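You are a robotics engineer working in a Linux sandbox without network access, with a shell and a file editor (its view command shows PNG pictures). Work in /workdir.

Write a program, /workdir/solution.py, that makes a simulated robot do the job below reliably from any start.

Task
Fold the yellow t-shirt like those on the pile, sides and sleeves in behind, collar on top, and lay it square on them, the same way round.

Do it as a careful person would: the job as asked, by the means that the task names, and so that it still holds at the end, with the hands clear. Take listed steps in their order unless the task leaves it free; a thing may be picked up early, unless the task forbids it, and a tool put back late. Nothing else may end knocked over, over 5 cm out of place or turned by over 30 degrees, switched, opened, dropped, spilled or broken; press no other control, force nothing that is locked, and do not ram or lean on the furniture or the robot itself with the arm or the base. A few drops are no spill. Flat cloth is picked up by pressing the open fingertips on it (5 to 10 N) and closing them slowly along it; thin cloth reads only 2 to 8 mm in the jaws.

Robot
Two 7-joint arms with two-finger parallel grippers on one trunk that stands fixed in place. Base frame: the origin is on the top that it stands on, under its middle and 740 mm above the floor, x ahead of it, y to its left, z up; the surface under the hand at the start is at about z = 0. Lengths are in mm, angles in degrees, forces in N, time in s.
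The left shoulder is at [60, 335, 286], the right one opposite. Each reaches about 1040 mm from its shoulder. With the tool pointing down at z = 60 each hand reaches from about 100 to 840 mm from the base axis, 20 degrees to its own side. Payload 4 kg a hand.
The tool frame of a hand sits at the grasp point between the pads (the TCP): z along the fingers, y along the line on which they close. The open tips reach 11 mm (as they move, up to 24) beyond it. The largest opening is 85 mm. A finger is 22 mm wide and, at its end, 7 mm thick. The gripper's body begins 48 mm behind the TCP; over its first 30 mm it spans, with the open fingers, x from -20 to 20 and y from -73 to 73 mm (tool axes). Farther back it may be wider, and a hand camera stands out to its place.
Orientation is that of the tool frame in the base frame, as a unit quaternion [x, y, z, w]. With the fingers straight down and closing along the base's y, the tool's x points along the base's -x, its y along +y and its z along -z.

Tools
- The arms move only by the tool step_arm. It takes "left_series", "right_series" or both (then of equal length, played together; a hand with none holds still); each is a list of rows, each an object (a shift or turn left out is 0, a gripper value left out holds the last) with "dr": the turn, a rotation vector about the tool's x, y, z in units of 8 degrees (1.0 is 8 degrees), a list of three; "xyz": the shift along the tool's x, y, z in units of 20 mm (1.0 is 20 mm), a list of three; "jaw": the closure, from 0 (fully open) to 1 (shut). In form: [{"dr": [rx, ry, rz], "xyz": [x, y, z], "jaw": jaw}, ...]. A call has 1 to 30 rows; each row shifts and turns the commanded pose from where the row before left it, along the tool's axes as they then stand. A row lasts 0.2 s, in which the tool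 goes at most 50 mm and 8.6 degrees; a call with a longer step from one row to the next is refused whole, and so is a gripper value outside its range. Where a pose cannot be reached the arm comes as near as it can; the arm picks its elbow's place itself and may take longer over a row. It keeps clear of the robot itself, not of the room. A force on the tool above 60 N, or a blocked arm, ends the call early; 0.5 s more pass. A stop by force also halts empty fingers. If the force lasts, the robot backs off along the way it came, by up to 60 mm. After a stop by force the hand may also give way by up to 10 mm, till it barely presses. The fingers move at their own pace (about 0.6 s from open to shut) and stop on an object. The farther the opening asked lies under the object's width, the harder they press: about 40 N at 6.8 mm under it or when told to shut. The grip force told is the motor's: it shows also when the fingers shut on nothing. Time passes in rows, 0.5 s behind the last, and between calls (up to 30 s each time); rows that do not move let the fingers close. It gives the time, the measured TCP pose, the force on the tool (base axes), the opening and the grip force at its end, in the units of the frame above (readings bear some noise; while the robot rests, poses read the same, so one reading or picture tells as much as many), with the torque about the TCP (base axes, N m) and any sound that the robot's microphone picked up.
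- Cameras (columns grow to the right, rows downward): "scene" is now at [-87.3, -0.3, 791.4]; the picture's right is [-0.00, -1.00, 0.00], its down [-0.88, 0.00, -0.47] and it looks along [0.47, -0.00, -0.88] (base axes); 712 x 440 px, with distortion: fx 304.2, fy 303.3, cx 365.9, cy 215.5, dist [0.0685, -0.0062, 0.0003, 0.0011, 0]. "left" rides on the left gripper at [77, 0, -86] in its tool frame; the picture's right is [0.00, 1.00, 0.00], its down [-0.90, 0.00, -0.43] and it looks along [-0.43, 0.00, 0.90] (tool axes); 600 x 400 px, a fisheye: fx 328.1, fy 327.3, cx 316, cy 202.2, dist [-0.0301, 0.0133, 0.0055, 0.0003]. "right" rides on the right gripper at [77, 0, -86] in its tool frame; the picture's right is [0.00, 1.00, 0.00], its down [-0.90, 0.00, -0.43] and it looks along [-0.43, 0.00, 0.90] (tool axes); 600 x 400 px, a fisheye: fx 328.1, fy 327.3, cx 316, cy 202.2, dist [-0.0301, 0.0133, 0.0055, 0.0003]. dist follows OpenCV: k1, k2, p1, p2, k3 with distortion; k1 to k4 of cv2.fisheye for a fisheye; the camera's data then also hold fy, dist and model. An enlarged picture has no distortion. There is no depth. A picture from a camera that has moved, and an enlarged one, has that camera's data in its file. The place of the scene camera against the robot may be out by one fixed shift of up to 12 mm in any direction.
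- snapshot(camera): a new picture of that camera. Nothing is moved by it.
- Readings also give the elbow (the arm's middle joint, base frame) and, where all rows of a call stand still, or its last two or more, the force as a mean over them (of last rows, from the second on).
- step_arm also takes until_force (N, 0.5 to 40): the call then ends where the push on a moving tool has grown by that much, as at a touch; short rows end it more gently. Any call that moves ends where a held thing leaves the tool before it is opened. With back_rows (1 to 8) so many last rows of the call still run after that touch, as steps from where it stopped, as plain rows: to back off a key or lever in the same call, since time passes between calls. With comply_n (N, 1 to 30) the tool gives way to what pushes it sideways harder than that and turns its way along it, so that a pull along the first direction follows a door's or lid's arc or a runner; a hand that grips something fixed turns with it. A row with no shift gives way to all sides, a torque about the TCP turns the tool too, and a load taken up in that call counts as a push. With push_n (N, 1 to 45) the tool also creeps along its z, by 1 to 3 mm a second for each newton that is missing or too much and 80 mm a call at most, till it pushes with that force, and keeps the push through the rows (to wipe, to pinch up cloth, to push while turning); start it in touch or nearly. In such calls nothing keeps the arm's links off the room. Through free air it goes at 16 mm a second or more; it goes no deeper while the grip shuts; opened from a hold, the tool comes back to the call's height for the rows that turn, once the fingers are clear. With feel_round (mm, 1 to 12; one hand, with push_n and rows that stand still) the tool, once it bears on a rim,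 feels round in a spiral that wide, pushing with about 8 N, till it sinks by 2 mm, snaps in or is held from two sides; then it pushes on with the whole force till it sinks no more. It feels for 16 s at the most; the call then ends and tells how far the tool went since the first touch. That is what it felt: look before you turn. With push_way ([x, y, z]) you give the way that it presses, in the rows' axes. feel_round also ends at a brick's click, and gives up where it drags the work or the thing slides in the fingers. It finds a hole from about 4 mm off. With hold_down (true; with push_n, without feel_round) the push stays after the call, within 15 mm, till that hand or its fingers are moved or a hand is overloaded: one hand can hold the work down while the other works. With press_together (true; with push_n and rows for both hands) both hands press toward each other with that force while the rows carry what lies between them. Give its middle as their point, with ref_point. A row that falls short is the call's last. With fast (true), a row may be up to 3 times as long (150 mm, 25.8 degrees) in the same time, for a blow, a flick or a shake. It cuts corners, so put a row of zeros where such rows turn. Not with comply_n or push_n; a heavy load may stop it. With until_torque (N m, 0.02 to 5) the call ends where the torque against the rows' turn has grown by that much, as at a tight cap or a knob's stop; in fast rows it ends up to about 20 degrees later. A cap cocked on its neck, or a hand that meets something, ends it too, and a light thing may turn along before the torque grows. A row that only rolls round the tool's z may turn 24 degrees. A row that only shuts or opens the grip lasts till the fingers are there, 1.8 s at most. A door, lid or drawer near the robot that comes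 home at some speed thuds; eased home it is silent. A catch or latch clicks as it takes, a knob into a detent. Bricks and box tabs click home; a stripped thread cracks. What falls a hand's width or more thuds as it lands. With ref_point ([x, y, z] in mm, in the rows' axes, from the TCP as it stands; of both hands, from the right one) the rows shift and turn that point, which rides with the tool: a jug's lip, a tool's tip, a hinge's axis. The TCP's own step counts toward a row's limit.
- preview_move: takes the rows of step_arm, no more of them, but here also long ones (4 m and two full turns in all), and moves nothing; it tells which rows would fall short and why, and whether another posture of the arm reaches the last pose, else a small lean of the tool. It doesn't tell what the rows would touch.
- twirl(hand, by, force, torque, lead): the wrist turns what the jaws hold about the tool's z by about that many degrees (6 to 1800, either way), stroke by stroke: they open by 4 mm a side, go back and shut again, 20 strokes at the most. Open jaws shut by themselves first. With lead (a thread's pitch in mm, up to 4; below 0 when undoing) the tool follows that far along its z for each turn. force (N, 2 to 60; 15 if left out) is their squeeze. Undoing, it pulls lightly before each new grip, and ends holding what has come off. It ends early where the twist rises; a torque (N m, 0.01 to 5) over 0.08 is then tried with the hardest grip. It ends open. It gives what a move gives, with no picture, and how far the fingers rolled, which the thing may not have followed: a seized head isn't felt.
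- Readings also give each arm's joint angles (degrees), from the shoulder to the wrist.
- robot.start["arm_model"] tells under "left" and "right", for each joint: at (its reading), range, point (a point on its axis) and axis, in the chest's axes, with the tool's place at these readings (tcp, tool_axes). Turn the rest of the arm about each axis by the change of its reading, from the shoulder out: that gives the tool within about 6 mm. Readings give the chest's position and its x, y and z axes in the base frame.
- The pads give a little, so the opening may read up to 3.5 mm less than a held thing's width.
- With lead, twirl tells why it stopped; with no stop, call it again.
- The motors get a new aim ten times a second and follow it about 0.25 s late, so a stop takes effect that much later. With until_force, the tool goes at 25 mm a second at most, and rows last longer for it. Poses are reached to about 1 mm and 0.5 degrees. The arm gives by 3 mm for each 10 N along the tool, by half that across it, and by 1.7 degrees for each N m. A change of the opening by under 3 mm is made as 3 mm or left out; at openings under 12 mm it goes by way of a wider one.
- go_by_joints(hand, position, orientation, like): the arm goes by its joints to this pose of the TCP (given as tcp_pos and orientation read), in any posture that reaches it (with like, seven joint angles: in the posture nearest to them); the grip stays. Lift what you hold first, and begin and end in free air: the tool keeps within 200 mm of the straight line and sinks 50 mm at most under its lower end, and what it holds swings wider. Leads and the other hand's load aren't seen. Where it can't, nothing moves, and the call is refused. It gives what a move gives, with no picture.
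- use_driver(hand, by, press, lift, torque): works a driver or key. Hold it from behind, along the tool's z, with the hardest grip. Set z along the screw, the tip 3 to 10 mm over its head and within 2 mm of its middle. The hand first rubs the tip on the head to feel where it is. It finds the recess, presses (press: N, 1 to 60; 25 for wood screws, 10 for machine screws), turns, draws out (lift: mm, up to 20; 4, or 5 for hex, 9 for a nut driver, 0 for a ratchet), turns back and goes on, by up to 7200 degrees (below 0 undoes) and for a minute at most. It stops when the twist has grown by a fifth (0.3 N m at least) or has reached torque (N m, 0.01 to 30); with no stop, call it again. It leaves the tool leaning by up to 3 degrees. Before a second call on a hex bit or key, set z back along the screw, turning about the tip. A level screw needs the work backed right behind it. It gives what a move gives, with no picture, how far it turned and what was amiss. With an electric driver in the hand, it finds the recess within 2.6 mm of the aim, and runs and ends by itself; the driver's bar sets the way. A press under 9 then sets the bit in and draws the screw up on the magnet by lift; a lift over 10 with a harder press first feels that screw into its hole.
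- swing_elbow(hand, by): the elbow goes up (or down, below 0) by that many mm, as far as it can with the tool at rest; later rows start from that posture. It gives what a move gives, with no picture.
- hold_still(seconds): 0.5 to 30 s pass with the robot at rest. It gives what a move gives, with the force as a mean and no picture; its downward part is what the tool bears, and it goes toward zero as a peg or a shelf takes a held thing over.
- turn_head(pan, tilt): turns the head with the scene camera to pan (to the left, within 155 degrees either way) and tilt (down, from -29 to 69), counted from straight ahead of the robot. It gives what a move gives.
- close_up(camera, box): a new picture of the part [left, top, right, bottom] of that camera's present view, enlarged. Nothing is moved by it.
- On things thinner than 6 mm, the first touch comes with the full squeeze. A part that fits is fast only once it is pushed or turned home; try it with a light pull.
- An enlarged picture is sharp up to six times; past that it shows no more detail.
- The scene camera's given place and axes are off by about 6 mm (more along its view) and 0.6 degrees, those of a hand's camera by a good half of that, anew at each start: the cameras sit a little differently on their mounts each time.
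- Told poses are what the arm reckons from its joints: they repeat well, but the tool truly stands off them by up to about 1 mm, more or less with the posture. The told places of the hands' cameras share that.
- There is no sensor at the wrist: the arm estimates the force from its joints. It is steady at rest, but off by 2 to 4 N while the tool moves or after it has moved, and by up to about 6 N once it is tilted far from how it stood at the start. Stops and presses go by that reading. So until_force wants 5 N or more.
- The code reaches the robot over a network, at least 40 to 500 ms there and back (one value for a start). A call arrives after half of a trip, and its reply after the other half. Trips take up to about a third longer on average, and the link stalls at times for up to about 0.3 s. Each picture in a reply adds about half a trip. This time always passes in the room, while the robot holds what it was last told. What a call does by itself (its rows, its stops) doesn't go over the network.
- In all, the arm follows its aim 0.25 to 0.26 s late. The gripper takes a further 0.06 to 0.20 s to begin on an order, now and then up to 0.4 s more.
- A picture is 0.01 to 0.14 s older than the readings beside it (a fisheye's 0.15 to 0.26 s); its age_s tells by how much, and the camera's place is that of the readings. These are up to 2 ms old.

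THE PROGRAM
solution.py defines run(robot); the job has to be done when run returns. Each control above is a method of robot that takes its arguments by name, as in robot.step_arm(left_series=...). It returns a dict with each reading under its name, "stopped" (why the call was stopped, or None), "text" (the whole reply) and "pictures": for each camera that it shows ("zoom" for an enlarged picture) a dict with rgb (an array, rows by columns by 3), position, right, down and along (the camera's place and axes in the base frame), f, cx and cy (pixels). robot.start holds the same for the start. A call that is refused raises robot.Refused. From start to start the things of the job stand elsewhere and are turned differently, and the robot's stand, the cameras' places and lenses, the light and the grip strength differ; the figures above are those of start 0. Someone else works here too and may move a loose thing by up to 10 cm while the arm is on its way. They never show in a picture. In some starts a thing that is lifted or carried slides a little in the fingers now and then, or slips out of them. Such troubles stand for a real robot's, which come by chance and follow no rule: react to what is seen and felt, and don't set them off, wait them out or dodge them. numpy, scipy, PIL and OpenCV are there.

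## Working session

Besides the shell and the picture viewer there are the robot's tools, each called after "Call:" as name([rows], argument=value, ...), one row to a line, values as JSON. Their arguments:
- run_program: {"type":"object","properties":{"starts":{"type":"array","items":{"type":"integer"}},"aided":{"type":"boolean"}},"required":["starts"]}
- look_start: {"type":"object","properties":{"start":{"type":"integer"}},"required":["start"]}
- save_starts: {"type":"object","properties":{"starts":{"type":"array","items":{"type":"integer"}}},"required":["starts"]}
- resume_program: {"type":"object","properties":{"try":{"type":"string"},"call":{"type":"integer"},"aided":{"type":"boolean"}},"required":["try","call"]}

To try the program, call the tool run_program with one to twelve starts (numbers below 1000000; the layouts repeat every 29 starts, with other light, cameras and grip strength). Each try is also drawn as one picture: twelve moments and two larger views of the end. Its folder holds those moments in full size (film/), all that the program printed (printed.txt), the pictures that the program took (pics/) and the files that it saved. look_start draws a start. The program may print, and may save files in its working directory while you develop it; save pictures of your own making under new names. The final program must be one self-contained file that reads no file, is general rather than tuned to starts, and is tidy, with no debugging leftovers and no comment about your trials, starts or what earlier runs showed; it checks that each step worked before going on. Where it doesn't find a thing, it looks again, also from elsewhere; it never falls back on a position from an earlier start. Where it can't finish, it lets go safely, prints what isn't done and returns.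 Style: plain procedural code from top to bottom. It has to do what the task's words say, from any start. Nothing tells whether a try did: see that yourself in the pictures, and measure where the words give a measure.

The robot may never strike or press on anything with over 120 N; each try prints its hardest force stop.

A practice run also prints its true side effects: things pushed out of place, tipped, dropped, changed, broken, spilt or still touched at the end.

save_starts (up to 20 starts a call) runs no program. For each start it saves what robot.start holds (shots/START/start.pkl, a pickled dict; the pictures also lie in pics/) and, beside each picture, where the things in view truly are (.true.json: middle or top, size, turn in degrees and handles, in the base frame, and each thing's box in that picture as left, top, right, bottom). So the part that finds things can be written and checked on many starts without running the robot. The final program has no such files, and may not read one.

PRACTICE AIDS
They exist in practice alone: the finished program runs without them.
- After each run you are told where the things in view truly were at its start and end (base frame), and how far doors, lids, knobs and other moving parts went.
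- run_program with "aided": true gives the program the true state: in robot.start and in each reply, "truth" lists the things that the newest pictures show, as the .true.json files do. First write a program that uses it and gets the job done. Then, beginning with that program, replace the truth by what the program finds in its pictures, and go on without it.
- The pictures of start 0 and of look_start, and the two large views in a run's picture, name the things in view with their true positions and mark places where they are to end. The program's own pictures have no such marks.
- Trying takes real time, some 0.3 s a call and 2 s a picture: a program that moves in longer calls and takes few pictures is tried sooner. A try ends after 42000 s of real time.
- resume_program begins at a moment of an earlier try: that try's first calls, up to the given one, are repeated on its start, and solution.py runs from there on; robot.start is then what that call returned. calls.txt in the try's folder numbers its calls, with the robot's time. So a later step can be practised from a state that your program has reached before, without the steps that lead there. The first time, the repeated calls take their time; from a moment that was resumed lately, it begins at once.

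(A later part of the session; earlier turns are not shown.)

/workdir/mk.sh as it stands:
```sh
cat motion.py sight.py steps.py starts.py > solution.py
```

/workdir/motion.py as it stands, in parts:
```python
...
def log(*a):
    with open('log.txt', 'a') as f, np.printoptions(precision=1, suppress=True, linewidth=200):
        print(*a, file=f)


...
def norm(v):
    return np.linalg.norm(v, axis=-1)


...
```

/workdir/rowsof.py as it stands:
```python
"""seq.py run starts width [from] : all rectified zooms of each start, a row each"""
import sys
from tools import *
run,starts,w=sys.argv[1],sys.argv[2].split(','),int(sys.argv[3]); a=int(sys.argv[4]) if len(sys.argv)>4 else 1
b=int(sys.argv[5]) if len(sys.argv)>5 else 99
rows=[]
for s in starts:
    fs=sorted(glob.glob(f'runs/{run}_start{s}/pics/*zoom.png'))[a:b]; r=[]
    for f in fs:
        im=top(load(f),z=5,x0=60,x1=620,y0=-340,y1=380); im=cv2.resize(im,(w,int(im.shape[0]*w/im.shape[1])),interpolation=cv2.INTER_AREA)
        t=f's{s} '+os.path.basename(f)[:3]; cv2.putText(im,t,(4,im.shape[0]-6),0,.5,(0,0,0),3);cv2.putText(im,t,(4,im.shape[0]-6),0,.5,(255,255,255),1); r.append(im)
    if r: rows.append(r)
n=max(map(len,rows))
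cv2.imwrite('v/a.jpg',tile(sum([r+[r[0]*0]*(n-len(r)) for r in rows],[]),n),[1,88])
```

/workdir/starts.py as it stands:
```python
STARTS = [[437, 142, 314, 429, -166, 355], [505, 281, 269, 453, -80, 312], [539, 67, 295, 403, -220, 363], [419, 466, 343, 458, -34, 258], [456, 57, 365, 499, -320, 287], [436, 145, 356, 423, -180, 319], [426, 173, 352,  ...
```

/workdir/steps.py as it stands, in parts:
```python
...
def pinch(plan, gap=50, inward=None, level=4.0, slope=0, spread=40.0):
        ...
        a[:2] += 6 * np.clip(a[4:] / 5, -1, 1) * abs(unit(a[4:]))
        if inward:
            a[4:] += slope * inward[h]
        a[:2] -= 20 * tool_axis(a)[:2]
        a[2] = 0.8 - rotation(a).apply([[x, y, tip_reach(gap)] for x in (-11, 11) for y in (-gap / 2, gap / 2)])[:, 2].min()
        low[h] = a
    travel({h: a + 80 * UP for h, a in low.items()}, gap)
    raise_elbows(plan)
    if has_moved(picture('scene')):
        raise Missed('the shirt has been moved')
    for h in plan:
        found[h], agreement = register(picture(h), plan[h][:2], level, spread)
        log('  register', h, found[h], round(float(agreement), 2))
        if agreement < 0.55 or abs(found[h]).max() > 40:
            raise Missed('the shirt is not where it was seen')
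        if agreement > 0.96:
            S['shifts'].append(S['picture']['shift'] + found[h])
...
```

```bash
cd /workdir; cat >> steps.py <<'E'

V = {}
def which(robot):
    p = np.array(robot.start['left_tcp_pos'] + robot.start['right_tcp_pos'])
    return int(np.argmin(norm(np.array(STARTS) - p)))
E
sh mk.sh; python fake2.py 4 2>&1 | tail -130 | sed -E 's/np.float64//g; s/array//g; s/([0-9]\.[0-9])[0-9]+/\1/g; s/ +/ /g' | cut -c1-220; cat fake.py | head -50
```

```text
{'B': True, 'span': 4, 'v': 14, 'gap': 30, 'lean': 0, 'reach': 40, 'taper': 5}
edge 515 pile {'origin': ([ 408.3, -437. ]), 'axis': ([-1., 0.]), 'width': (181.2), 'length': (218.4)}
 option ends [103. 11.] [ 252. -208.] 491
 option ends [ 252. -208.] [103. 11.] 665
chosen ends {'left': ([112.6, -1.8, 25. , -52.9, -12.1, 16. ]), 'right': ([ 243.7, -194.3, 25. , 131.3, -16.5, 18.8])} {'left': (-90.0), 'right': (100.0)}
[pressed] t=5.6 real=1 stop=
 left [113, -2, 24, -53, -12, 16]
 right [245, -196, 24, 131, -17, 19]
[pinched] t=7.7 real=1 stop=
 left [113, -2, 36, -53, -12, 16]
 right [245, -196, 37, 131, -17, 19]
[lifted] t=11.4 real=1 stop=
 left [468, 140, 480, -90, 4, -2]
 right [468, -120, 480, 100, 4, 4]
sag 10 span 258
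[laid] t=16.5 real=1 stop=
 left [138, 135, 38, -55, -6, 8]
 right [136, -116, 38, 65, -2, -6]
[clear] t=18.8 real=1 stop=
 left [470, 270, 260, 0, 0, 0]
 right [470, -400, 260, 0, 0, 0]
 option ends [397. 236.] [ 122. -139.] 440
 option ends [ 122. -139.] [397. 236.] 597
 option side [ 317.7 -209. ] [530.8 -24.4] 743
 option side [394.7 235.9] [129.5 175.5] 166
 option hem [530.8 -24.4] [394.7 235.9] 641
chosen side {'left': ([ 390. , 220.6, 25. , -107.3, -0. , -0. ]), 'right': ([138.4, 162.2, 25. , -56.3, -8.3, 12.5])} {'left': (-90.0), 'right': (89.9)}
[pressed] t=24.0 real=3 stop=
 left [390, 221, 21, -107, 0, 0]
 right [138, 163, 23, -56, -8, 12]
[pinched] t=26.1 real=3 stop=
 left [390, 221, 34, -107, 0, 0]
 right [138, 163, 36, -56, -8, 12]
[lifted] t=31.2 real=3 stop=
 left [468, 154, 480, -90, 4, -2]
 right [468, -134, 480, 90, 4, 2]
[laid] t=36.1 real=3 stop=
 left [173, 150, 38, -55, -8, 6]
 right [171, -130, 38, 55, -2, -6]
[clear] t=38.4 real=3 stop=
 left [470, 270, 260, 0, 0, 0]
 right [470, -400, 260, 0, 0, 0]
 option ends [130. 186.] [ 510. -125.] 568
 option ends [ 510. -125.] [130. 186.] 616
 option side [ 509.5 -125.5] [433.2 177.6] 626
 option side [131.1 185.9] [129.5 -74.5] 140
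 option hem [433.2 177.6] [131.1 185.9] 104
chosen hem {'left': ([418.8, 164. , 25. , -91.6, -0. , -0. ]), 'right': ([144.7, 171.5, 25. , 78.4, -4. , -19.6])} {'left': (1.4e-14), 'right': (170.0)}
[pressed] t=43.6 real=5 stop=
 left [419, 164, 23, -92, 0, 0]
 right [145, 172, 25, 78, -4, -20]
[pinched] t=45.7 real=5 stop=
 left [401, 165, 35, -92, 0, 0]
 right [163, 172, 37, 78, -4, -20]
[lifted] t=49.4 real=5 stop=
 left [468, 133, 480, 0, 4, -2]
 right [468, -113, 480, 170, 4, 4]
sag 10 span 243
[laid] t=54.5 real=5 stop=
 left [137, 128, 38, 0, -4, 8]
 right [137, -110, 38, 170, -4, -4]
[clear] t=56.8 real=5 stop=
 left [470, 270, 260, 0, 0, 0]
 right [470, -400, 260, 0, 0, 0]
 flat? {'origin': ([123. , 10.5]), 'axis': ([1., 0.]), 'width': (316.0), 'length': (433.0)} 0.9 sleeves 254.0 -252.0 236.0
flat {'origin': ([123. , 10.5]), 'axis': ([1., 0.]), 'width': (316.0), 'length': (425.0)}
side 1 {'origin': ([123. , 10.2]), 'axis': ([1., 0.]), 'width': (315.0), 'length': (432.0)} [242.8 322. ] [145.8 15. ] {'left': (87.1), 'right': (82.1)} {'left': ([445
[pressed] t=61.8 real=6 stop=
 left [445, 253, 24, 0, 0, 0]
 right [135, 156, 26, 0, -10, 0]
[pinched] t=63.9 real=6 stop=
 left [445, 240, 35, 0, 0, 0]
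 right [135, 143, 37, 0, -10, 0]
[over] t=66.6 real=6 stop=
 left [446, -49, 34, 0, -3, 34]
 right [134, 52, 38, 0, -7, -1]
[clear] t=68.9 real=6 stop=
 left [470, 270, 260, 0, 0, 0]
 right [470, -400, 260, 0, 0, 0]
side -1 {'origin': ([123. , -22.4]), 'axis': ([ 1., -0.]), 'width': (248.9), 'length': (432.4)} [206.8 322.3] [113.5 16.6] {'right': (54.2), 'left': (49.1
[pressed] t=73.5 real=6 stop=
 left [136, -136, 26, 0, -10, 0]
 right [444, -231, 24, 0, 0, 0]
[pinched] t=75.6 real=6 stop=
 left [136, -123, 37, 0, -10, 0]
 right [444, -218, 35, 0, 0, 0]
[over] t=78.3 real=6 stop=
 left [136, -31, 38, 0, -8, 2]
 right [447, 63, 35, 0, -4, -31]
[clear] t=80.6 real=6 stop=
 left [470, 270, 260, 0, 0, 0]
 right [470, -400, 260, 0, 0, 0]
strip {'origin': ([122. , 10.1]), 'axis': ([1., 0.]), 'width': (182.4), 'length': (432.9)} [[-91.0, 91.0], [-90.0, 91.0], [-91.0, 91.0], [-91.0, 91.0], [-91.0, 91.0], [-91.0, 91.0]]
up {'left': ([138.7, 81. , 25. , 90.1, -0. , 0. ]), 'right': ([138.6, -61. , 25. , -89.9, -0. , 0. ])} 69.8
 STRAIN left 17.0
[pressed] t=85.0 real=7 stop=
 left [137, 81, 24, 90, 4, 0]
 right [137, -61, 24, -90, 4, 0]
[pinched] t=87.1 real=7 stop=
 left [155, 81, 36, 90, 4, 0]
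 right [155, -61, 36, -90, 4, 0]
[over] t=90.0 real=7 stop=
 left [456, 81, 42, 90, -35, 0]
 right [456, -61, 42, -90, -35, 0]
bend 202.5 {'right': (203.8), 'left': (204.1)} {'left': (-5.0), 'right': (-5.0)}
[clear] t=93.4 real=7 stop=
 left [470, 270, 260, 0, 0, 0]
 right [470, -400, 260, 0, 0, 0]
bundle {'origin': ([323. , 10.1]), 'axis': ([1., 0.]), 'width': (181.5), 'length': (228.1)} pile {'origin': ([ 408.3, -437. ]), 'axis': ([-1., 0.]), 'width': (181.2
[pressed] t=98.0 real=8 stop=
 left [337, 71, 27, -90, 10, -5]
 right [337, -53, 28, -90, 10, 15]
[pinched] t=100.1 real=8 stop=
 left [357, 71, 39, -90, 10, -5]
 right [357, -53, 40, -90, 10, 15]
[up] t=102.2 real=8 stop=
 left [436, 72, 307, -90, 5, -8]
 right [436, -52, 307, -90, 5, 14]
[across] t=105.9 real=8 stop=
 left [177, -369, 307, -90, -16, -22]
 right [178, -493, 308, -90, -22, 0]
[stacked] t=109.0 real=8 stop=
 left [392, -367, 83, -90, -18, -32]
 right [399, -495, 82, -90, -40, 0]
[clear] t=111.3 real=8 stop=
 left [470, 270, 260, 0, 0, 0]
 right [470, -400, 260, 0, 0, 0]
final [-534.5 -109.6] [-359.4 109.6]
"""Dry run of solution.py's motion with a perfect kinematic stand-in (no cloth), to catch coding errors."""
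import pickle, sys, json, numpy as np, importlib, glob
from scipy.spatial.transform import Rotation as Rot
from tools import load
class Fake:
    class Refused(Exception): pass
    def __init__(s, n=0, zooms=None):
        s.start = pickle.load(open(f'shots/{n}/start.pkl','rb'))
        s.start['truth'] = json.load(open(f'shots/{n}/pics/000_scene.true.json'))['things']
        s.r = dict(s.start); s.z = zooms or []; s.k = 0
    def turn_head(s, **k): return dict(s.r)
    def hold_still(s, **k): return dict(s.r)
    def swing_elbow(s, **k): return dict(s.r)
    def go_by_joints(s, hand, position, orientation, like=None):
        s.r[hand+'_tcp_pos']=position; s.r[hand+'_orientation']=orientation; return dict(s.r)
    def snapshot(s, camera): return {'pictures': s.start['pictures']}
    def close_up(s, camera, box):
        if not s.z: return {'pictures': {'zoom': s.start['pictures']['scene']}}
        p = load(s.z[min(s.k, len(s.z)-1)]); s.k += 1
        return {'pictures': {'zoom': p}}
    def step_arm(s, left_series=None, right_series=None, fast=False, **k):
        json.dumps([left_series, right_series])
        if left_series and right_series: assert len(left_series)==len(right_series)
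        for h, rows in (('left', left_series), ('right', right_series)):
            if not rows: continue
            assert len(rows) <= 30
            p, r = np.array(s.r[h+'_tcp_pos'], float), Rot.from_quat(s.r[h+'_orientation'])
            for w in rows:
                d, a = np.array(w.get('xyz', [0,0,0]))*20, np.array(w.get('dr', [0,0,0]))*8
                m = 3 if fast else 1
                assert np.linalg.norm(d) <= 50*m and np.linalg.norm(a) <= 8.6*m, (d, a)
                p = p + r.apply(d); r = r*Rot.from_rotvec(np.radians(a))
                if 'jaw' in w: s.r[h+'_finger_gap'] = max(4, 85*(1-w['jaw']))
            s.r[h+'_tcp_pos'], s.r[h+'_orientation'] = p.tolist(), r.as_quat().tolist()
        s.r['t'] = round(s.r['t'] + .7 + .2*len(left_series or right_series), 1)
        return dict(s.r)
if __name__ == '__main__':
    import solution
    solution.run(Fake(int(sys.argv[1]), sorted(glob.glob(sys.argv[2])) if len(sys.argv) > 2 else None))
```

```bash
cd /workdir; sed -i "s/    if has_moved(picture('scene')):/    if has_moved(picture('scene')) and V.get('moved'):/" steps.py; sh mk.sh; for n in 0 3 18; do python fake2.py $n 2>&1 | grep -E "Trace|Error|TROUBLE|STRAIN|TIGHT|POST|chosen|final" | sed -E 's/np.float64//g; s/array//g; s/([0-9]\.[0-9])[0-9]+/\1/g; s/ +/ /g' | cut -c1-200; done; rm -f log.txt
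```

```text
chosen ends {'left': ([249. , 74.6, 25. , -63.9, 0. , -0. ]), 'right': ([ 340.9, -139.8, 25. , 108.7, -0. , 0. ])} {'left': (-90.0), 'right': (89.9)}
chosen side {'left': ([ 458.4, 199. , 25. , -111.5, -0. , -0. ]), 'right': ([186. , 144.6, 25. , -45.5, 0. , -0. ])} {'left': (-90.0), 'right': (89.9)}
chosen hem {'left': ([459.2, 205.7, 25. , -81.7, 0. , -0. ]), 'right': ([190.9, 166.6, 25. , -81.7, 0. , -0. ])} {'left': (2.8e-14), 'right': (2.8e-14)}
final [-474.7 -112.5] [-298. 107.6]
chosen ends {'left': ([236.9, 251.6, 25. , -64.5, -8.6, 18.1]), 'right': ([306.3, 23.8, 25. , 99.8, -0. , 0. ])} {'left': (-90.0), 'right': (90.0)}
chosen side {'left': ([ 461.3, 301.1, 25. , -108. , -0. , -0. ]), 'right': ([187.5, 229.2, 25. , -35.6, 0. , -0. ])} {'left': (-90.0), 'right': (90.0)}
chosen hem {'left': ([ 478. , 280.4, 25. , -121.9, -0. , -0. ]), 'right': ([191.7, 219.7, 25. , -39.7, 0. , -0. ])} {'left': (-89.9), 'right': (90.0)}
final [-445.9 -118.7] [-264.6 102.8]
chosen ends {'left': ([135.2, 108.2, 25. , -59.3, -5.1, 8.6]), 'right': ([ 194.5, -122.2, 25. , 99. , 0.8, -4.9])} {'left': (-90.0), 'right': (90.0)}
chosen side {'left': ([ 410.3, 217.1, 25. , -107.9, -0. , -0. ]), 'right': ([137.4, 154.1, 25. , -36.2, -8.1, 5.9])} {'left': (-90.0), 'right': (90.0)}
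chosen hem {'left': ([406. , 214.9, 25. , -79.2, 0. , -0. ]), 'right': ([135.4, 163.3, 25. , -69.2, -7.1, 18.7])} {'left': (-2.8e-14), 'right': (9.9)}
 STRAIN left 18.0
 POST left -1.0
final [-529.1 -117. ] [-354.8 101.1]
```

Call:
run_program(starts=[0,1,2,3,4,5,7,9,12,15,18,22], aided=true)

```text
start 0: the program ran to its end; ended at 218 s after 104 calls; force stops 0; side effects: none; picture: runs/011_start0/film.png
truly, at the start (base frame, mm): yellow t-shirt middle [316.0, -20.0, 26.0], its own corners (two of the hem, then the upper outer ends) [[299.0, -13.0, 1.0], [329.0, -72.0, 1.0], [348.0, -110.0, 5.0], [255.0, 57.0, 1.0]], the middle of its top edge [309.0, -135.0, 1.0], 24% lying open; folded red t-shirt middle [345.0, -381.0, 31.0], turned 91.0 degrees; folded teal t-shirt middle [335.0, -385.0, 10.0], turned 89.0 degrees
truly, at the end (base frame, mm): yellow t-shirt middle [363.0, -382.0, 57.0], its own corners (two of the hem, then the upper outer ends) [[305.0, -447.0, 48.0], [311.0, -341.0, 46.0], [301.0, -326.0, 43.0], [301.0, -416.0, 55.0]], the middle of its top edge [237.0, -402.0, 43.0], 29% lying open; folded red t-shirt middle [345.0, -381.0, 31.0], turned 91.0 degrees; folded teal t-shirt middle [335.0, -385.0, 10.0], turned 89.0 degrees

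start 1: the program ran to its end; ended at 237 s after 103 calls; force stops 0; side effects: none; picture: runs/011_start1/film.png
truly, at the start (base frame, mm): yellow t-shirt middle [212.0, 24.0, 26.0], its own corners (two of the hem, then the upper outer ends) [[193.0, 25.0, 1.0], [243.0, -19.0, 1.0], [275.0, -47.0, 5.0], [127.0, 74.0, 1.0]], the middle of its top edge [248.0, -85.0, 1.0], 24% lying open; folded red t-shirt middle [345.0, -331.0, 31.0], turned 91.0 degrees; folded teal t-shirt middle [335.0, -335.0, 10.0], turned 89.0 degrees
truly, at the end (base frame, mm): yellow t-shirt middle [351.0, -326.0, 56.0], its own corners (two of the hem, then the upper outer ends) [[275.0, -408.0, 46.0], [286.0, -281.0, 52.0], [283.0, -270.0, 54.0], [307.0, -337.0, 52.0]], the middle of its top edge [225.0, -332.0, 36.0], 28% lying open; folded red t-shirt middle [345.0, -331.0, 31.0], turned 91.0 degrees; folded teal t-shirt middle [335.0, -335.0, 10.0], turned 89.0 degrees

start 2: the program ran to its end; ended at 229 s after 103 calls; force stops 0; side effects: none; picture: runs/011_start2/film.png
truly, at the start (base frame, mm): yellow t-shirt middle [198.0, -53.0, 26.0], its own corners (two of the hem, then the upper outer ends) [[179.0, -55.0, 1.0], [234.0, -93.0, 1.0], [269.0, -116.0, 5.0], [107.0, -15.0, 1.0]], the middle of its top edge [247.0, -158.0, 1.0], 24% lying open; folded red t-shirt middle [295.0, -431.0, 31.0], turned 91.0 degrees; folded teal t-shirt middle [285.0, -435.0, 10.0], turned 89.0 degrees
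truly, at the end (base frame, mm): yellow t-shirt middle [322.0, -434.0, 58.0], its own corners (two of the hem, then the upper outer ends) [[257.0, -516.0, 45.0], [272.0, -389.0, 54.0], [254.0, -372.0, 43.0], [288.0, -428.0, 53.0]], the middle of its top edge [196.0, -438.0, 43.0], 30% lying open; folded red t-shirt middle [295.0, -431.0, 31.0], turned 91.0 degrees; folded teal t-shirt middle [285.0, -435.0, 10.0], turned 89.0 degrees

start 3: the program ran to its end; ended at 178 s after 69 calls; force stops 0; side effects: none; picture: runs/011_start3/film.png
truly, at the start (base frame, mm): yellow t-shirt middle [279.0, 152.0, 26.0], its own corners (two of the hem, then the upper outer ends) [[263.0, 162.0, 1.0], [285.0, 99.0, 1.0], [300.0, 60.0, 5.0], [228.0, 237.0, 1.0]], the middle of its top edge [258.0, 39.0, 1.0], 24% lying open; folded red t-shirt middle [345.0, -281.0, 31.0], turned 91.0 degrees; folded teal t-shirt middle [335.0, -285.0, 10.0], turned 89.0 degrees
truly, at the end (base frame, mm): yellow t-shirt middle [372.0, 99.0, 8.0], its own corners (two of the hem, then the upper outer ends) [[157.0, 18.0, 27.0], [152.0, 119.0, 24.0], [503.0, 173.0, 16.0], [479.0, 132.0, 23.0]], the middle of its top edge [565.0, 113.0, 1.0], 52% lying open; folded red t-shirt middle [345.0, -281.0, 31.0], turned 91.0 degrees; folded teal t-shirt middle [335.0, -285.0, 10.0], turned 89.0 degrees

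start 4: the program ran to its end; ended at 279 s after 115 calls; force stops 0; side effects: none; picture: runs/011_start4/film.png
truly, at the start (base frame, mm): yellow t-shirt middle [191.0, -75.0, 26.0], its own corners (two of the hem, then the upper outer ends) [[172.0, -71.0, 1.0], [214.0, -123.0, 1.0], [241.0, -156.0, 5.0], [115.0, -12.0, 1.0]], the middle of its top edge [207.0, -189.0, 1.0], 24% lying open; folded red t-shirt middle [295.0, -431.0, 31.0], turned 91.0 degrees; folded teal t-shirt middle [285.0, -435.0, 10.0], turned 89.0 degrees
truly, at the end (base frame, mm): yellow t-shirt middle [316.0, -430.0, 57.0], its own corners (two of the hem, then the upper outer ends) [[245.0, -488.0, 46.0], [251.0, -380.0, 51.0], [255.0, -374.0, 60.0], [255.0, -431.0, 45.0]], the middle of its top edge [188.0, -429.0, 43.0], 29% lying open; folded red t-shirt middle [295.0, -431.0, 31.0], turned 91.0 degrees; folded teal t-shirt middle [285.0, -435.0, 10.0], turned 89.0 degrees

start 5: the program ran to its end; ended at 234 s after 103 calls; force stops 0; side effects: none; picture: runs/011_start5/film.png
truly, at the start (base frame, mm): yellow t-shirt middle [238.0, -9.0, 26.0], its own corners (two of the hem, then the upper outer ends) [[223.0, 3.0, 1.0], [236.0, -63.0, 1.0], [244.0, -104.0, 5.0], [200.0, 82.0, 1.0]], the middle of its top edge [199.0, -118.0, 1.0], 23% lying open; folded red t-shirt middle [345.0, -381.0, 31.0], turned 91.0 degrees; folded teal t-shirt middle [335.0, -385.0, 10.0], turned 89.0 degrees
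truly, at the end (base frame, mm): yellow t-shirt middle [360.0, -390.0, 56.0], its own corners (two of the hem, then the upper outer ends) [[311.0, -428.0, 46.0], [309.0, -362.0, 47.0], [278.0, -345.0, 43.0], [304.0, -434.0, 43.0]], the middle of its top edge [226.0, -412.0, 36.0], 30% lying open; folded red t-shirt middle [345.0, -381.0, 31.0], turned 91.0 degrees; folded teal t-shirt middle [335.0, -385.0, 10.0], turned 89.0 degrees

start 7: the program ran to its end; ended at 262 s after 103 calls; force stops 0; side effects: none; picture: runs/011_start7/film.png
truly, at the start (base frame, mm): yellow t-shirt middle [305.0, 137.0, 26.0], its own corners (two of the hem, then the upper outer ends) [[287.0, 143.0, 1.0], [322.0, 86.0, 1.0], [344.0, 51.0, 5.0], [237.0, 209.0, 1.0]], the middle of its top edge [307.0, 22.0, 1.0], 24% lying open; folded red t-shirt middle [345.0, -281.0, 31.0], turned 91.0 degrees; folded teal t-shirt middle [335.0, -285.0, 10.0], turned 89.0 degrees
truly, at the end (base frame, mm): yellow t-shirt middle [355.0, -290.0, 56.0], its own corners (two of the hem, then the upper outer ends) [[295.0, -353.0, 48.0], [306.0, -265.0, 44.0], [284.0, -231.0, 43.0], [286.0, -337.0, 43.0]], the middle of its top edge [223.0, -291.0, 31.0], 29% lying open; folded red t-shirt middle [345.0, -281.0, 31.0], turned 91.0 degrees; folded teal t-shirt middle [335.0, -285.0, 10.0], turned 89.0 degrees

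start 9: the program ran to its end; ended at 764 s after 291 calls; force stops 0; side effects: none; picture: runs/011_start9/film.png
truly, at the start (base frame, mm): yellow t-shirt middle [211.0, 107.0, 26.0], its own corners (two of the hem, then the upper outer ends) [[195.0, 117.0, 1.0], [217.0, 54.0, 1.0], [232.0, 15.0, 5.0], [160.0, 192.0, 1.0]], the middle of its top edge [190.0, -6.0, 1.0], 24% lying open; folded red t-shirt middle [295.0, -331.0, 31.0], turned 91.0 degrees; folded teal t-shirt middle [285.0, -335.0, 10.0], turned 89.0 degrees
truly, at the end (base frame, mm): yellow t-shirt middle [306.0, -331.0, 55.0], its own corners (two of the hem, then the upper outer ends) [[238.0, -390.0, 48.0], [259.0, -296.0, 47.0], [250.0, -313.0, 50.0], [237.0, -365.0, 48.0]], the middle of its top edge [175.0, -338.0, 34.0], 32% lying open; folded red t-shirt middle [295.0, -331.0, 31.0], turned 91.0 degrees; folded teal t-shirt middle [285.0, -335.0, 10.0], turned 89.0 degrees

start 12: the program ran to its end; ended at 170 s after 71 calls; force stops 0; side effects: none; picture: runs/011_start12/film.png
truly, at the start (base frame, mm): yellow t-shirt middle [207.0, 59.0, 26.0], its own corners (two of the hem, then the upper outer ends) [[188.0, 59.0, 1.0], [239.0, 16.0, 1.0], [271.0, -11.0, 5.0], [121.0, 107.0, 1.0]], the middle of its top edge [245.0, -50.0, 1.0], 24% lying open; folded red t-shirt middle [295.0, -331.0, 31.0], turned 91.0 degrees; folded teal t-shirt middle [285.0, -335.0, 10.0], turned 89.0 degrees
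truly, at the end (base frame, mm): yellow t-shirt middle [353.0, 50.0, 7.0], its own corners (two of the hem, then the upper outer ends) [[129.0, -58.0, 10.0], [123.0, 113.0, 18.0], [468.0, 87.0, 7.0], [472.0, 30.0, 12.0]], the middle of its top edge [533.0, 59.0, -27.0], 53% lying open; folded red t-shirt middle [295.0, -331.0, 31.0], turned 91.0 degrees; folded teal t-shirt middle [285.0, -335.0, 10.0], turned 89.0 degrees

start 15: the program ran to its end; ended at 239 s after 103 calls; force stops 0; side effects: none; picture: runs/011_start15/film.png
truly, at the start (base frame, mm): yellow t-shirt middle [355.0, -18.0, 26.0], its own corners (two of the hem, then the upper outer ends) [[341.0, -5.0, 1.0], [349.0, -72.0, 1.0], [355.0, -113.0, 5.0], [324.0, 75.0, 1.0]], the middle of its top edge [309.0, -124.0, 1.0], 24% lying open; folded red t-shirt middle [345.0, -381.0, 31.0], turned 91.0 degrees; folded teal t-shirt middle [335.0, -385.0, 10.0], turned 89.0 degrees
truly, at the end (base frame, mm): yellow t-shirt middle [361.0, -386.0, 58.0], its own corners (two of the hem, then the upper outer ends) [[300.0, -447.0, 43.0], [312.0, -341.0, 44.0], [293.0, -325.0, 43.0], [308.0, -384.0, 59.0]], the middle of its top edge [230.0, -404.0, 43.0], 29% lying open; folded red t-shirt middle [345.0, -381.0, 31.0], turned 91.0 degrees; folded teal t-shirt middle [335.0, -385.0, 10.0], turned 89.0 degrees

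start 18: the program ran to its end; ended at 216 s after 103 calls; force stops 0; side effects: none; picture: runs/011_start18/film.png
truly, at the start (base frame, mm): yellow t-shirt middle [189.0, 5.0, 26.0], its own corners (two of the hem, then the upper outer ends) [[173.0, 16.0, 1.0], [192.0, -48.0, 1.0], [205.0, -88.0, 5.0], [143.0, 93.0, 1.0]], the middle of its top edge [161.0, -106.0, 1.0], 24% lying open; folded red t-shirt middle [295.0, -431.0, 31.0], turned 91.0 degrees; folded teal t-shirt middle [285.0, -435.0, 10.0], turned 89.0 degrees
truly, at the end (base frame, mm): yellow t-shirt middle [308.0, -430.0, 56.0], its own corners (two of the hem, then the upper outer ends) [[245.0, -493.0, 49.0], [261.0, -396.0, 54.0], [253.0, -358.0, 46.0], [271.0, -424.0, 43.0]], the middle of its top edge [175.0, -423.0, 36.0], 29% lying open; folded red t-shirt middle [295.0, -431.0, 31.0], turned 91.0 degrees; folded teal t-shirt middle [285.0, -435.0, 10.0], turned 89.0 degrees

start 22: the program ran to its end; ended at 249 s after 103 calls; force stops 0; side effects: none; picture: runs/011_start22/film.png
truly, at the start (base frame, mm): yellow t-shirt middle [273.0, 94.0, 26.0], its own corners (two of the hem, then the upper outer ends) [[258.0, 106.0, 1.0], [271.0, 40.0, 1.0], [279.0, -1.0, 5.0], [236.0, 185.0, 1.0]], the middle of its top edge [234.0, -15.0, 1.0], 24% lying open; folded red t-shirt middle [345.0, -281.0, 31.0], turned 91.0 degrees; folded teal t-shirt middle [335.0, -285.0, 10.0], turned 89.0 degrees
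truly, at the end (base frame, mm): yellow t-shirt middle [360.0, -284.0, 54.0], its own corners (two of the hem, then the upper outer ends) [[295.0, -337.0, 49.0], [303.0, -247.0, 46.0], [284.0, -240.0, 43.0], [307.0, -344.0, 57.0]], the middle of its top edge [224.0, -289.0, 35.0], 31% lying open; folded red t-shirt middle [345.0, -281.0, 31.0], turned 91.0 degrees; folded teal t-shirt middle [335.0, -285.0, 10.0], turned 89.0 degrees
```

```bash
cd /workdir; python mont.py 4 490 '011_start*:right:-1'; cp v/a.jpg v/b.jpg; python rowsof.py 011 0,1,2,3,4,5 245 1 10
```

```text
12
```

View /workdir/v/b.jpg

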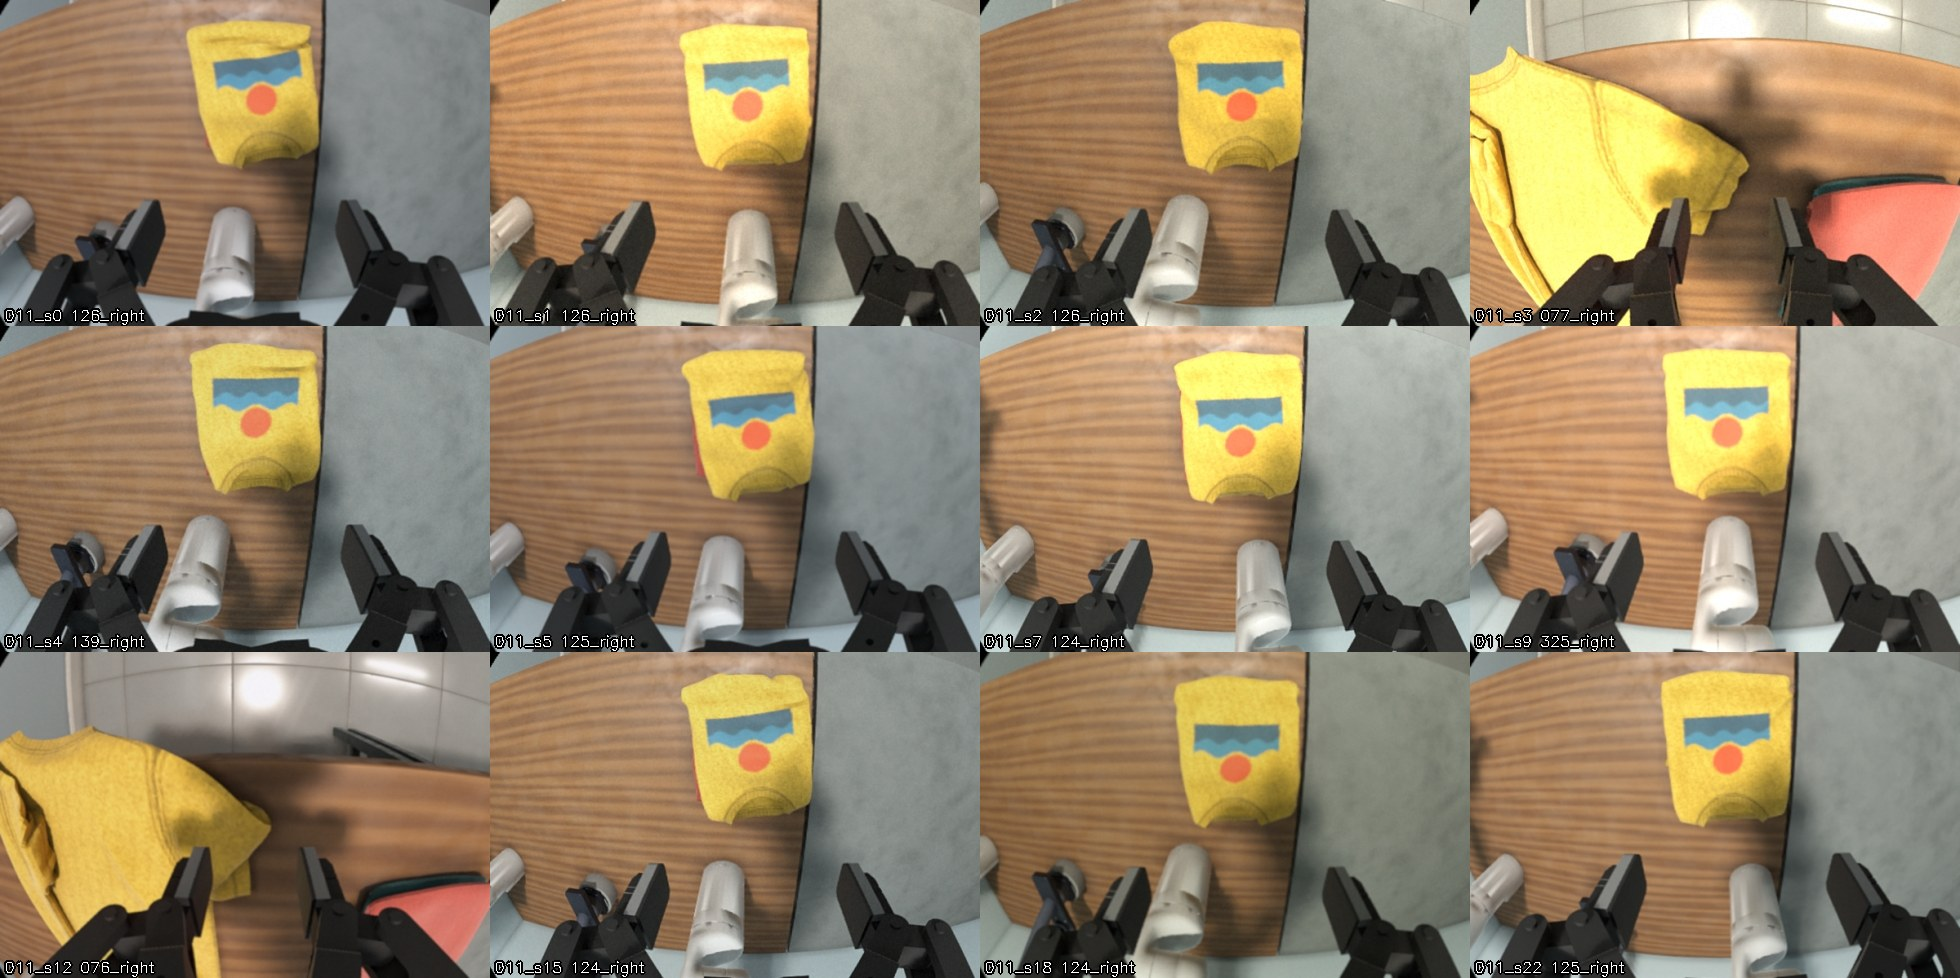

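View /workdir/v/a.jpg

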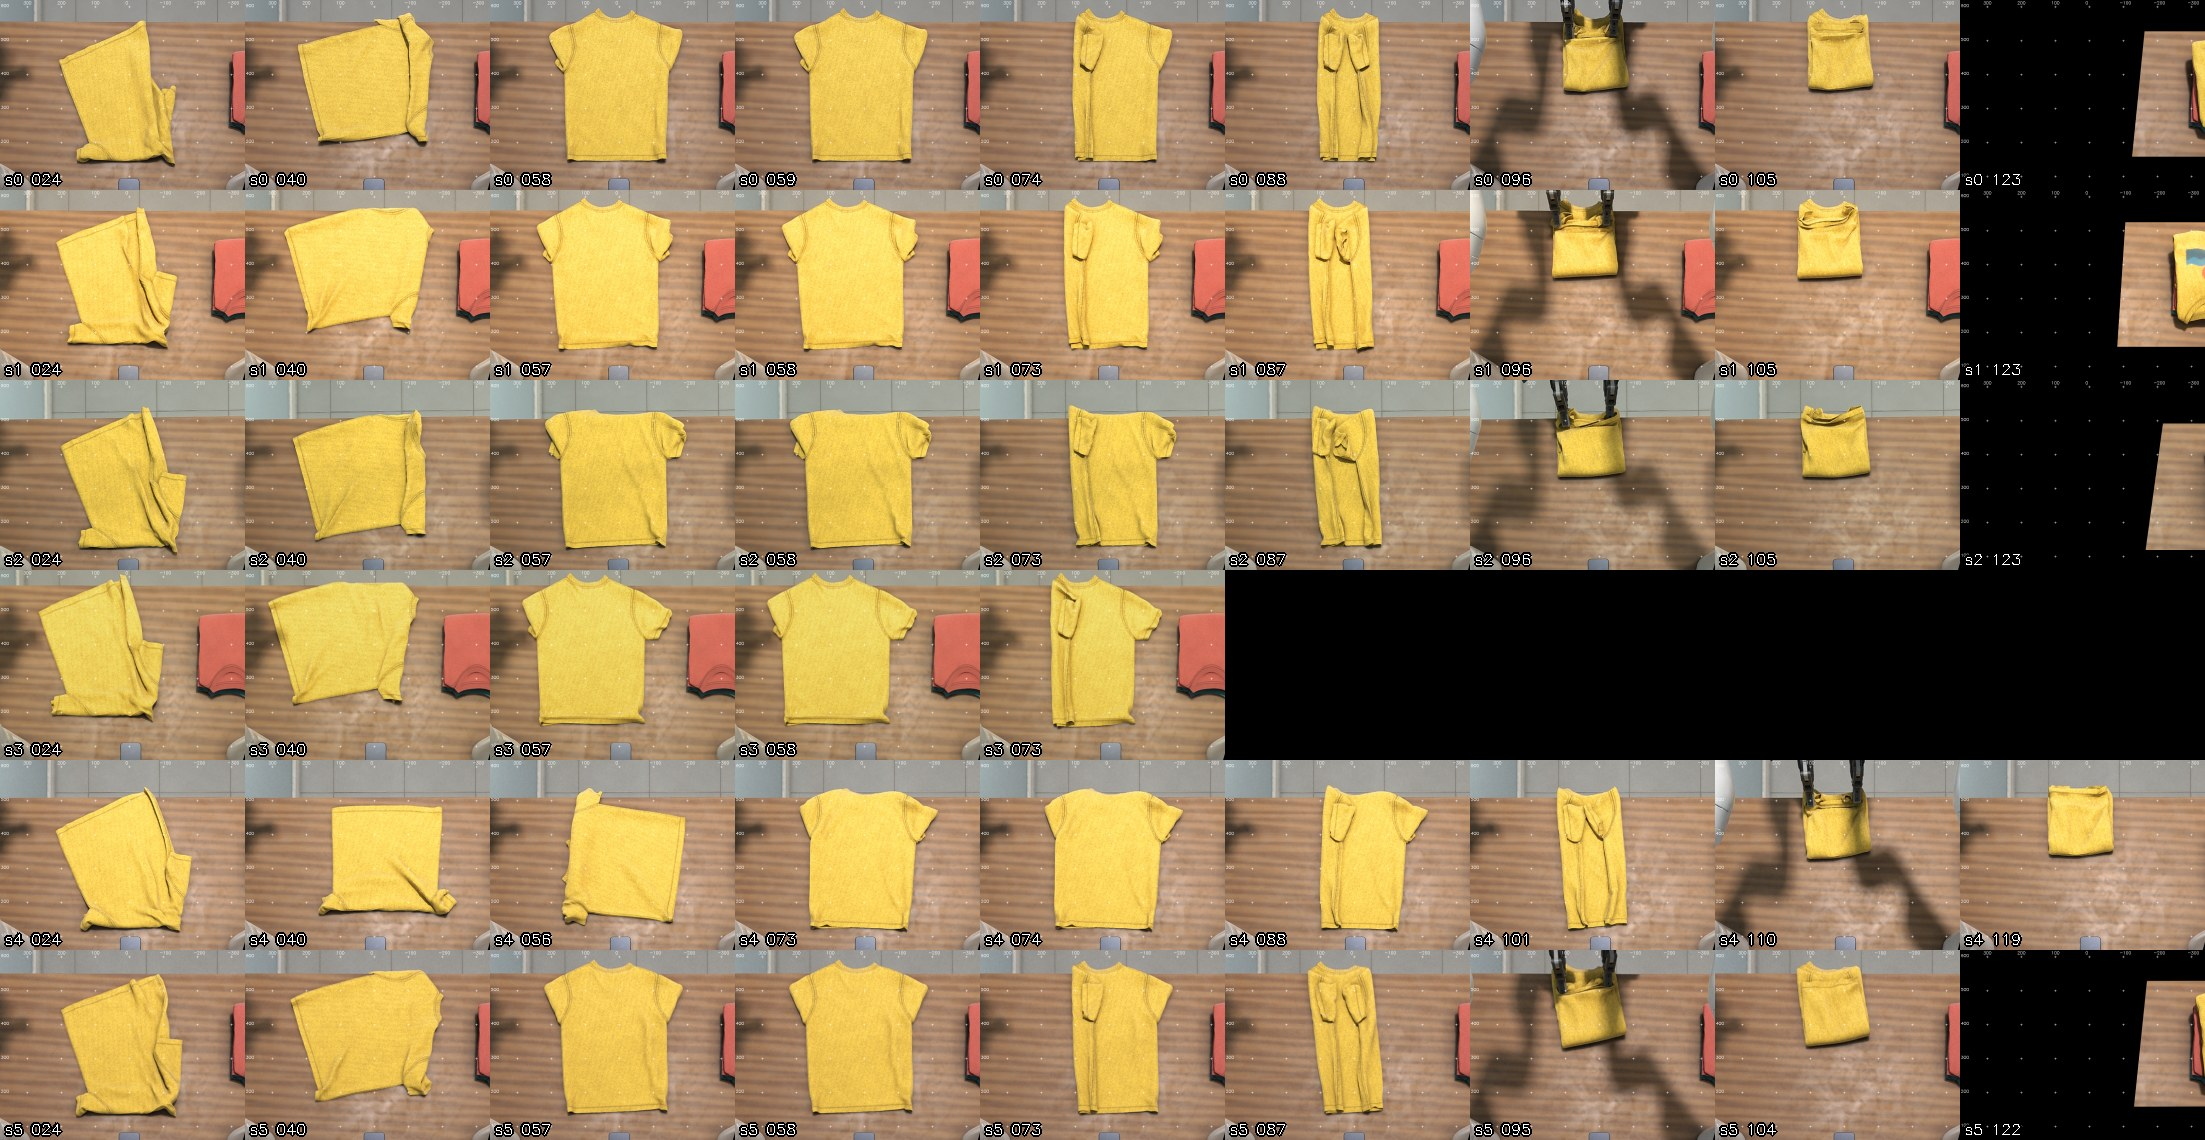

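```bash
cd /workdir; cat > lg.sh <<'E'
# lg.sh run 'regex' starts...
r=$1; p=$2; shift; shift
for s in "$@"; do echo "== s$s"; grep -E "$p" runs/${r}_start$s/log.txt | sed -E "s/np.float64//g; s/array//g; s/([0-9]\.[0-9][0-9]?)[0-9]+/\1/g; s/ +/ /g; s/[()']//g; s/\. / /g; s/\.\]/]/g; s/\.,/,/g" | cut -c1-${W:-200}; done
E
W=330 sh lg.sh 011 "^\{|TROUBLE|OFF|REFUSED|TIGHT|STRAIN|POST|refused" 0 1 2 3 4 5 7 9 12 15 18 22; for s in 3 12; do grep -v "^     T" runs/011_start$s/log.txt | tail -22 | cut -c1-190; done
```

```text
== s0
{B: True, span: 4, v: 14, gap: 40, lean: 20, reach: 40, taper: 5}
== s1
{B: True, span: 14, v: 14, gap: 40, lean: 0, reach: 40, taper: 5}
== s2
{B: True, span: 4, v: 45, gap: 40, lean: 35, reach: 40, taper: 5}
 STRAIN left 19.0
 POST left -1.0
 STRAIN left 19.0
 POST left -1.0
== s3
{B: False, span: 12, v: 45, gap: 40, lean: 20, reach: 40, taper: 5}
 OFF 121 7 None t: 167.1 | left_tcp_pos: [205.2, 63.5, 43.8] | left_orientation: [0.99, -0.00, -0.02, 0.09] | left_wrist_force: [-0.1, -2.6, -3.9] | left_wrist_torque: [-0.1, 0.2, -0.2] | left_finger_gap: 29.9 | left_gripper_force: 0.0 | left_joint angles: [40.0, 29.9, -15.6, 139.2, -13.4, 5.4, -39.2] | left_elbow: [223.0, 200.0
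TROUBLE a hand fell short of its aim
 TIGHT 5
 OFF 67 0 None t: 169.4 | left_tcp_pos: [204.7, 63.8, 92.9] | left_orientation: [0.99, -0.00, -0.02, 0.09] | left_wrist_force: [-1.4, -0.6, -3.7] | left_wrist_torque: [-0.3, -0.0, -0.0] | left_finger_gap: 49.9 | left_gripper_force: 0.1 | left_joint angles: [40.5, 19.9, -14.2, 136.6, -13.3, 17.9, -40.5] | left_elbow: [171.1, 242.
== s4
{B: True, span: 4, v: 14, gap: 30, lean: 0, reach: 40, taper: 5}
 STRAIN left 17.0
 POST left -0.0
== s5
{B: True, span: 14, v: 14, gap: 30, lean: 35, reach: 40, taper: 5}
== s7
{B: True, span: 4, v: 45, gap: 30, lean: 20, reach: 24, taper: 5}
== s9
{B: False, span: 12, v: 45, gap: 30, lean: 0, reach: 24, taper: 5}
 STRAIN left 18.0
 POST left -4.0
 STRAIN left 18.0
 POST left -4.0
 POST left -4.0
 OFF 560 48 None t: 176.8 | left_tcp_pos: [126.7, 299.5, 37.4] | left_orientation: [0.92, -0.24, -0.2, -0.07] | left_wrist_force: [1.3, 0.3, -2.8] | left_wrist_torque: [0.1, 0.0, -0.1] | left_finger_gap: 1.9 | left_gripper_force: 34.8 | left_joint angles: [26.1, 40.8, -2.1, 143.6, 4.1, 30.5, -2.9] | left_elbow: [309.0, 214.0, 60
TROUBLE a hand fell short of its aim
 STRAIN left 19.0
 POST left -5.0
 OFF 123 0 None t: 178.5 | left_tcp_pos: [126.6, 299.6, 37.4] | left_orientation: [0.92, -0.24, -0.2, -0.07] | left_wrist_force: [1.3, 0.4, -2.8] | left_wrist_torque: [0.0, 0.0, -0.1] | left_finger_gap: 50.6 | left_gripper_force: 0.0 | left_joint angles: [26.1, 40.8, -2.1, 143.6, 4.1, 30.5, -2.9] | left_elbow: [309.0, 214.0, 603
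TROUBLE the shirt does not come to lie flat
 STRAIN left 37.0
 STRAIN right 18.0
 STRAIN left 35.0
 STRAIN right 30.0
 STRAIN left 29.0
 STRAIN right 24.0
== s12
{B: True, span: 4, v: 14, gap: 40, lean: 35, reach: 24, taper: 5}
 OFF 111 13 None t: 158.0 | left_tcp_pos: [147.7, -6.3, 50.9] | left_orientation: [0.97, 0.00, -0.08, 0.18] | left_wrist_force: [-1.4, -0.2, -0.4] | left_wrist_torque: [-0.0, -0.2, 0.0] | left_finger_gap: 29.7 | left_gripper_force: 0.1 | left_joint angles: [80.2, 33.3, 29.6, 141.3, 82.3, -35.7, -142.2] | left_elbow: [106.0, 101.
TROUBLE a hand fell short of its aim
 OFF 86 0 None t: 159.8 | left_tcp_pos: [148.0, -6.9, 74.3] | left_orientation: [0.97, 0.00, -0.08, 0.18] | left_wrist_force: [-1.1, 0.3, -1.6] | left_wrist_torque: [-0.1, -0.3, -0.0] | left_finger_gap: 49.5 | left_gripper_force: 0.1 | left_joint angles: [82.3, 28.5, 31.9, 140.3, 91.7, -34.5, -152.1] | left_elbow: [93.0, 128.9, 
 PARK REFUSED left it found no way there; nothing moved
== s15
{B: True, span: 14, v: 14, gap: 40, lean: 20, reach: 24, taper: 5}
== s18
{B: True, span: 4, v: 45, gap: 40, lean: 0, reach: 24, taper: 5}
 STRAIN left 15.0
 POST left -3.0
== s22
{B: False, span: 12, v: 45, gap: 40, lean: 35, reach: 24, taper: 5}
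 STRAIN left 21.0
 STRAIN left 21.0
     left [469, 270, 260, 0, 0, 0] F [1.5, -1.2, -2.8] gap 30.4 elb [181, 304, 688] J [15, 17, 8, 95, -2, 68, -6]
     right [470, -400, 260, 0, 0, 0] F [-1.4, 2.2, -0.3] gap 29.7 elb [182, -350, 688] J [-7, 17, 4, 95, -1, 68, 11]
side -1 {'origin': array([141. ,  52.8]), 'axis': array([ 1., -0.]), 'width': np.float64(239.07597382671722), 'length': np.float64(437.26921020769316)} [181.9 337.6] [100.7  59.8] {'right': 
  new cloth 0
  register left [2. 5.] 0.96
  register right [-9.  1.] 0.95
[pressed] t=159.0 real=2560 stop=
     left [201, -44, 23, -1, 0, 0] F [0.7, -0.9, 2.0] gap 40.5 elb [167, 91, 615] J [67, 38, -3, 115, 4, 26, -72]
     right [466, -134, 23, -1, 0, 0] F [-1.5, -1.0, 6.5] gap 40.0 elb [316, -215, 599] J [25, 42, 0, 106, 0, 33, -27]
[pinched] t=161.3 real=2656 stop=
     left [201, -26, 35, -1, 0, 0] F [-0.3, 0.8, -2.6] gap 4.0 elb [165, 108, 628] J [66, 36, -3, 118, 4, 26, -71]
     right [467, -116, 36, -1, 0, 0] F [-1.5, 1.1, -1.2] gap 3.5 elb [310, -208, 601] J [27, 42, 0, 103, 0, 36, -28]
[over] t=164.9 real=2816 stop=
     left [204, 40, 37, -1, -3, -15] F [0.8, -1.4, -2.1] gap 4.0 elb [255, 205, 637] J [34, 34, -23, 140, -13, -2, -39]
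     right [468, 106, 35, -1, 6, -26] F [-0.2, 1.3, 0.2] gap 3.5 elb [260, 9, 435] J [60, 69, 11, 44, 9, 85, -58]
  OFF 121 7 None t: 167.1 | left_tcp_pos: [205.2, 63.5, 43.8] | left_orientation: [0.995, -0.006, -0.028, 0.092] | left_wrist_force: [-0.1, -2.6, -3.9] | left_wrist_torque: [-0.1, 0.21, -0.2
TROUBLE a hand fell short of its aim
[end] t=167.1 real=2949 stop=
     left [205, 64, 44, -1, -3, -11] F [-0.1, -2.6, -3.9] gap 29.9 elb [223, 200, 651] J [40, 30, -16, 139, -13, 5, -39]
     right [466, 136, 42, -1, 7, -20] F [-1.1, 1.5, 0.3] gap 29.7 elb [256, 6, 445] J [60, 68, 10, 44, 8, 81, -59]
  TIGHT 5
  OFF 67 0 None t: 169.4 | left_tcp_pos: [204.7, 63.8, 92.9] | left_orientation: [0.995, -0.006, -0.028, 0.092] | left_wrist_force: [-1.4, -0.6, -3.7] | left_wrist_torque: [-0.31, -0.03, -0.
side -1 {'origin': array([128. ,  16.7]), 'axis': array([1., 0.]), 'width': np.float64(240.8514672412114), 'length': np.float64(403.2856230007918)} [167.6 351. ] [92. 25.] {'right': np.float
  new cloth 0
  register left [-4.  6.] 0.87
  register right [-11.  -1.] 0.96
[pressed] t=147.2 real=2528 stop=
     left [146, -69, 24, 1, -5, 0] F [-2.0, 1.0, 5.1] gap 40.0 elb [160, 81, 610] J [69, 40, -6, 112, -1, 29, -74]
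     right [470, -148, 23, 1, 0, 0] F [-2.5, 1.0, 7.8] gap 41.1 elb [319, -223, 600] J [24, 42, 0, 106, 0, 32, -23]
[pinched] t=149.9 real=2656 stop=
     left [146, -51, 36, 1, -5, 0] F [-0.9, 1.3, -1.5] gap 3.5 elb [156, 96, 622] J [69, 37, -6, 115, -2, 29, -74]
     right [470, -130, 36, 1, 0, 0] F [-1.1, 0.0, 1.0] gap 4.4 elb [312, -214, 603] J [26, 41, 0, 104, 0, 36, -25]
[over] t=152.7 real=2785 stop=
     left [146, -26, 36, 1, -8, -23] F [-1.1, -0.2, 0.7] gap 3.5 elb [261, 163, 616] J [41, 39, -28, 140, 5, -12, -66]
     right [467, 50, 34, 1, 2, -35] F [-1.0, 1.5, -1.6] gap 4.4 elb [272, 9, 418] J [59, 72, 13, 44, 10, 92, -53]
  OFF 111 13 None t: 158.0 | left_tcp_pos: [147.7, -6.3, 50.9] | left_orientation: [0.979, 0.005, -0.083, 0.185] | left_wrist_force: [-1.4, -0.2, -0.4] | left_wrist_torque: [-0.08, -0.25, 0.
TROUBLE a hand fell short of its aim
[end] t=158.0 real=3078 stop=
     left [148, -6, 51, 1, -9, -21] F [-1.4, -0.2, -0.4] gap 29.7 elb [106, 101, 636] J [80, 33, 30, 141, 82, -36, -142]
     right [463, 72, 58, 1, 6, -33] F [-1.0, 1.6, -1.7] gap 30.4 elb [260, 8, 437] J [60, 69, 11, 44, 14, 91, -56]
  OFF 86 0 None t: 159.8 | left_tcp_pos: [148.0, -6.9, 74.3] | left_orientation: [0.979, 0.005, -0.083, 0.185] | left_wrist_force: [-1.1, 0.3, -1.6] | left_wrist_torque: [-0.14, -0.35, -0.03
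  PARK REFUSED left it found no way there; nothing moved
  elbow left [224.9, 74.0, 576.0] 112
  elbow now [176.0, 247.9, 682.1] 170.2 [ 0.  -0.3  0.8]
```

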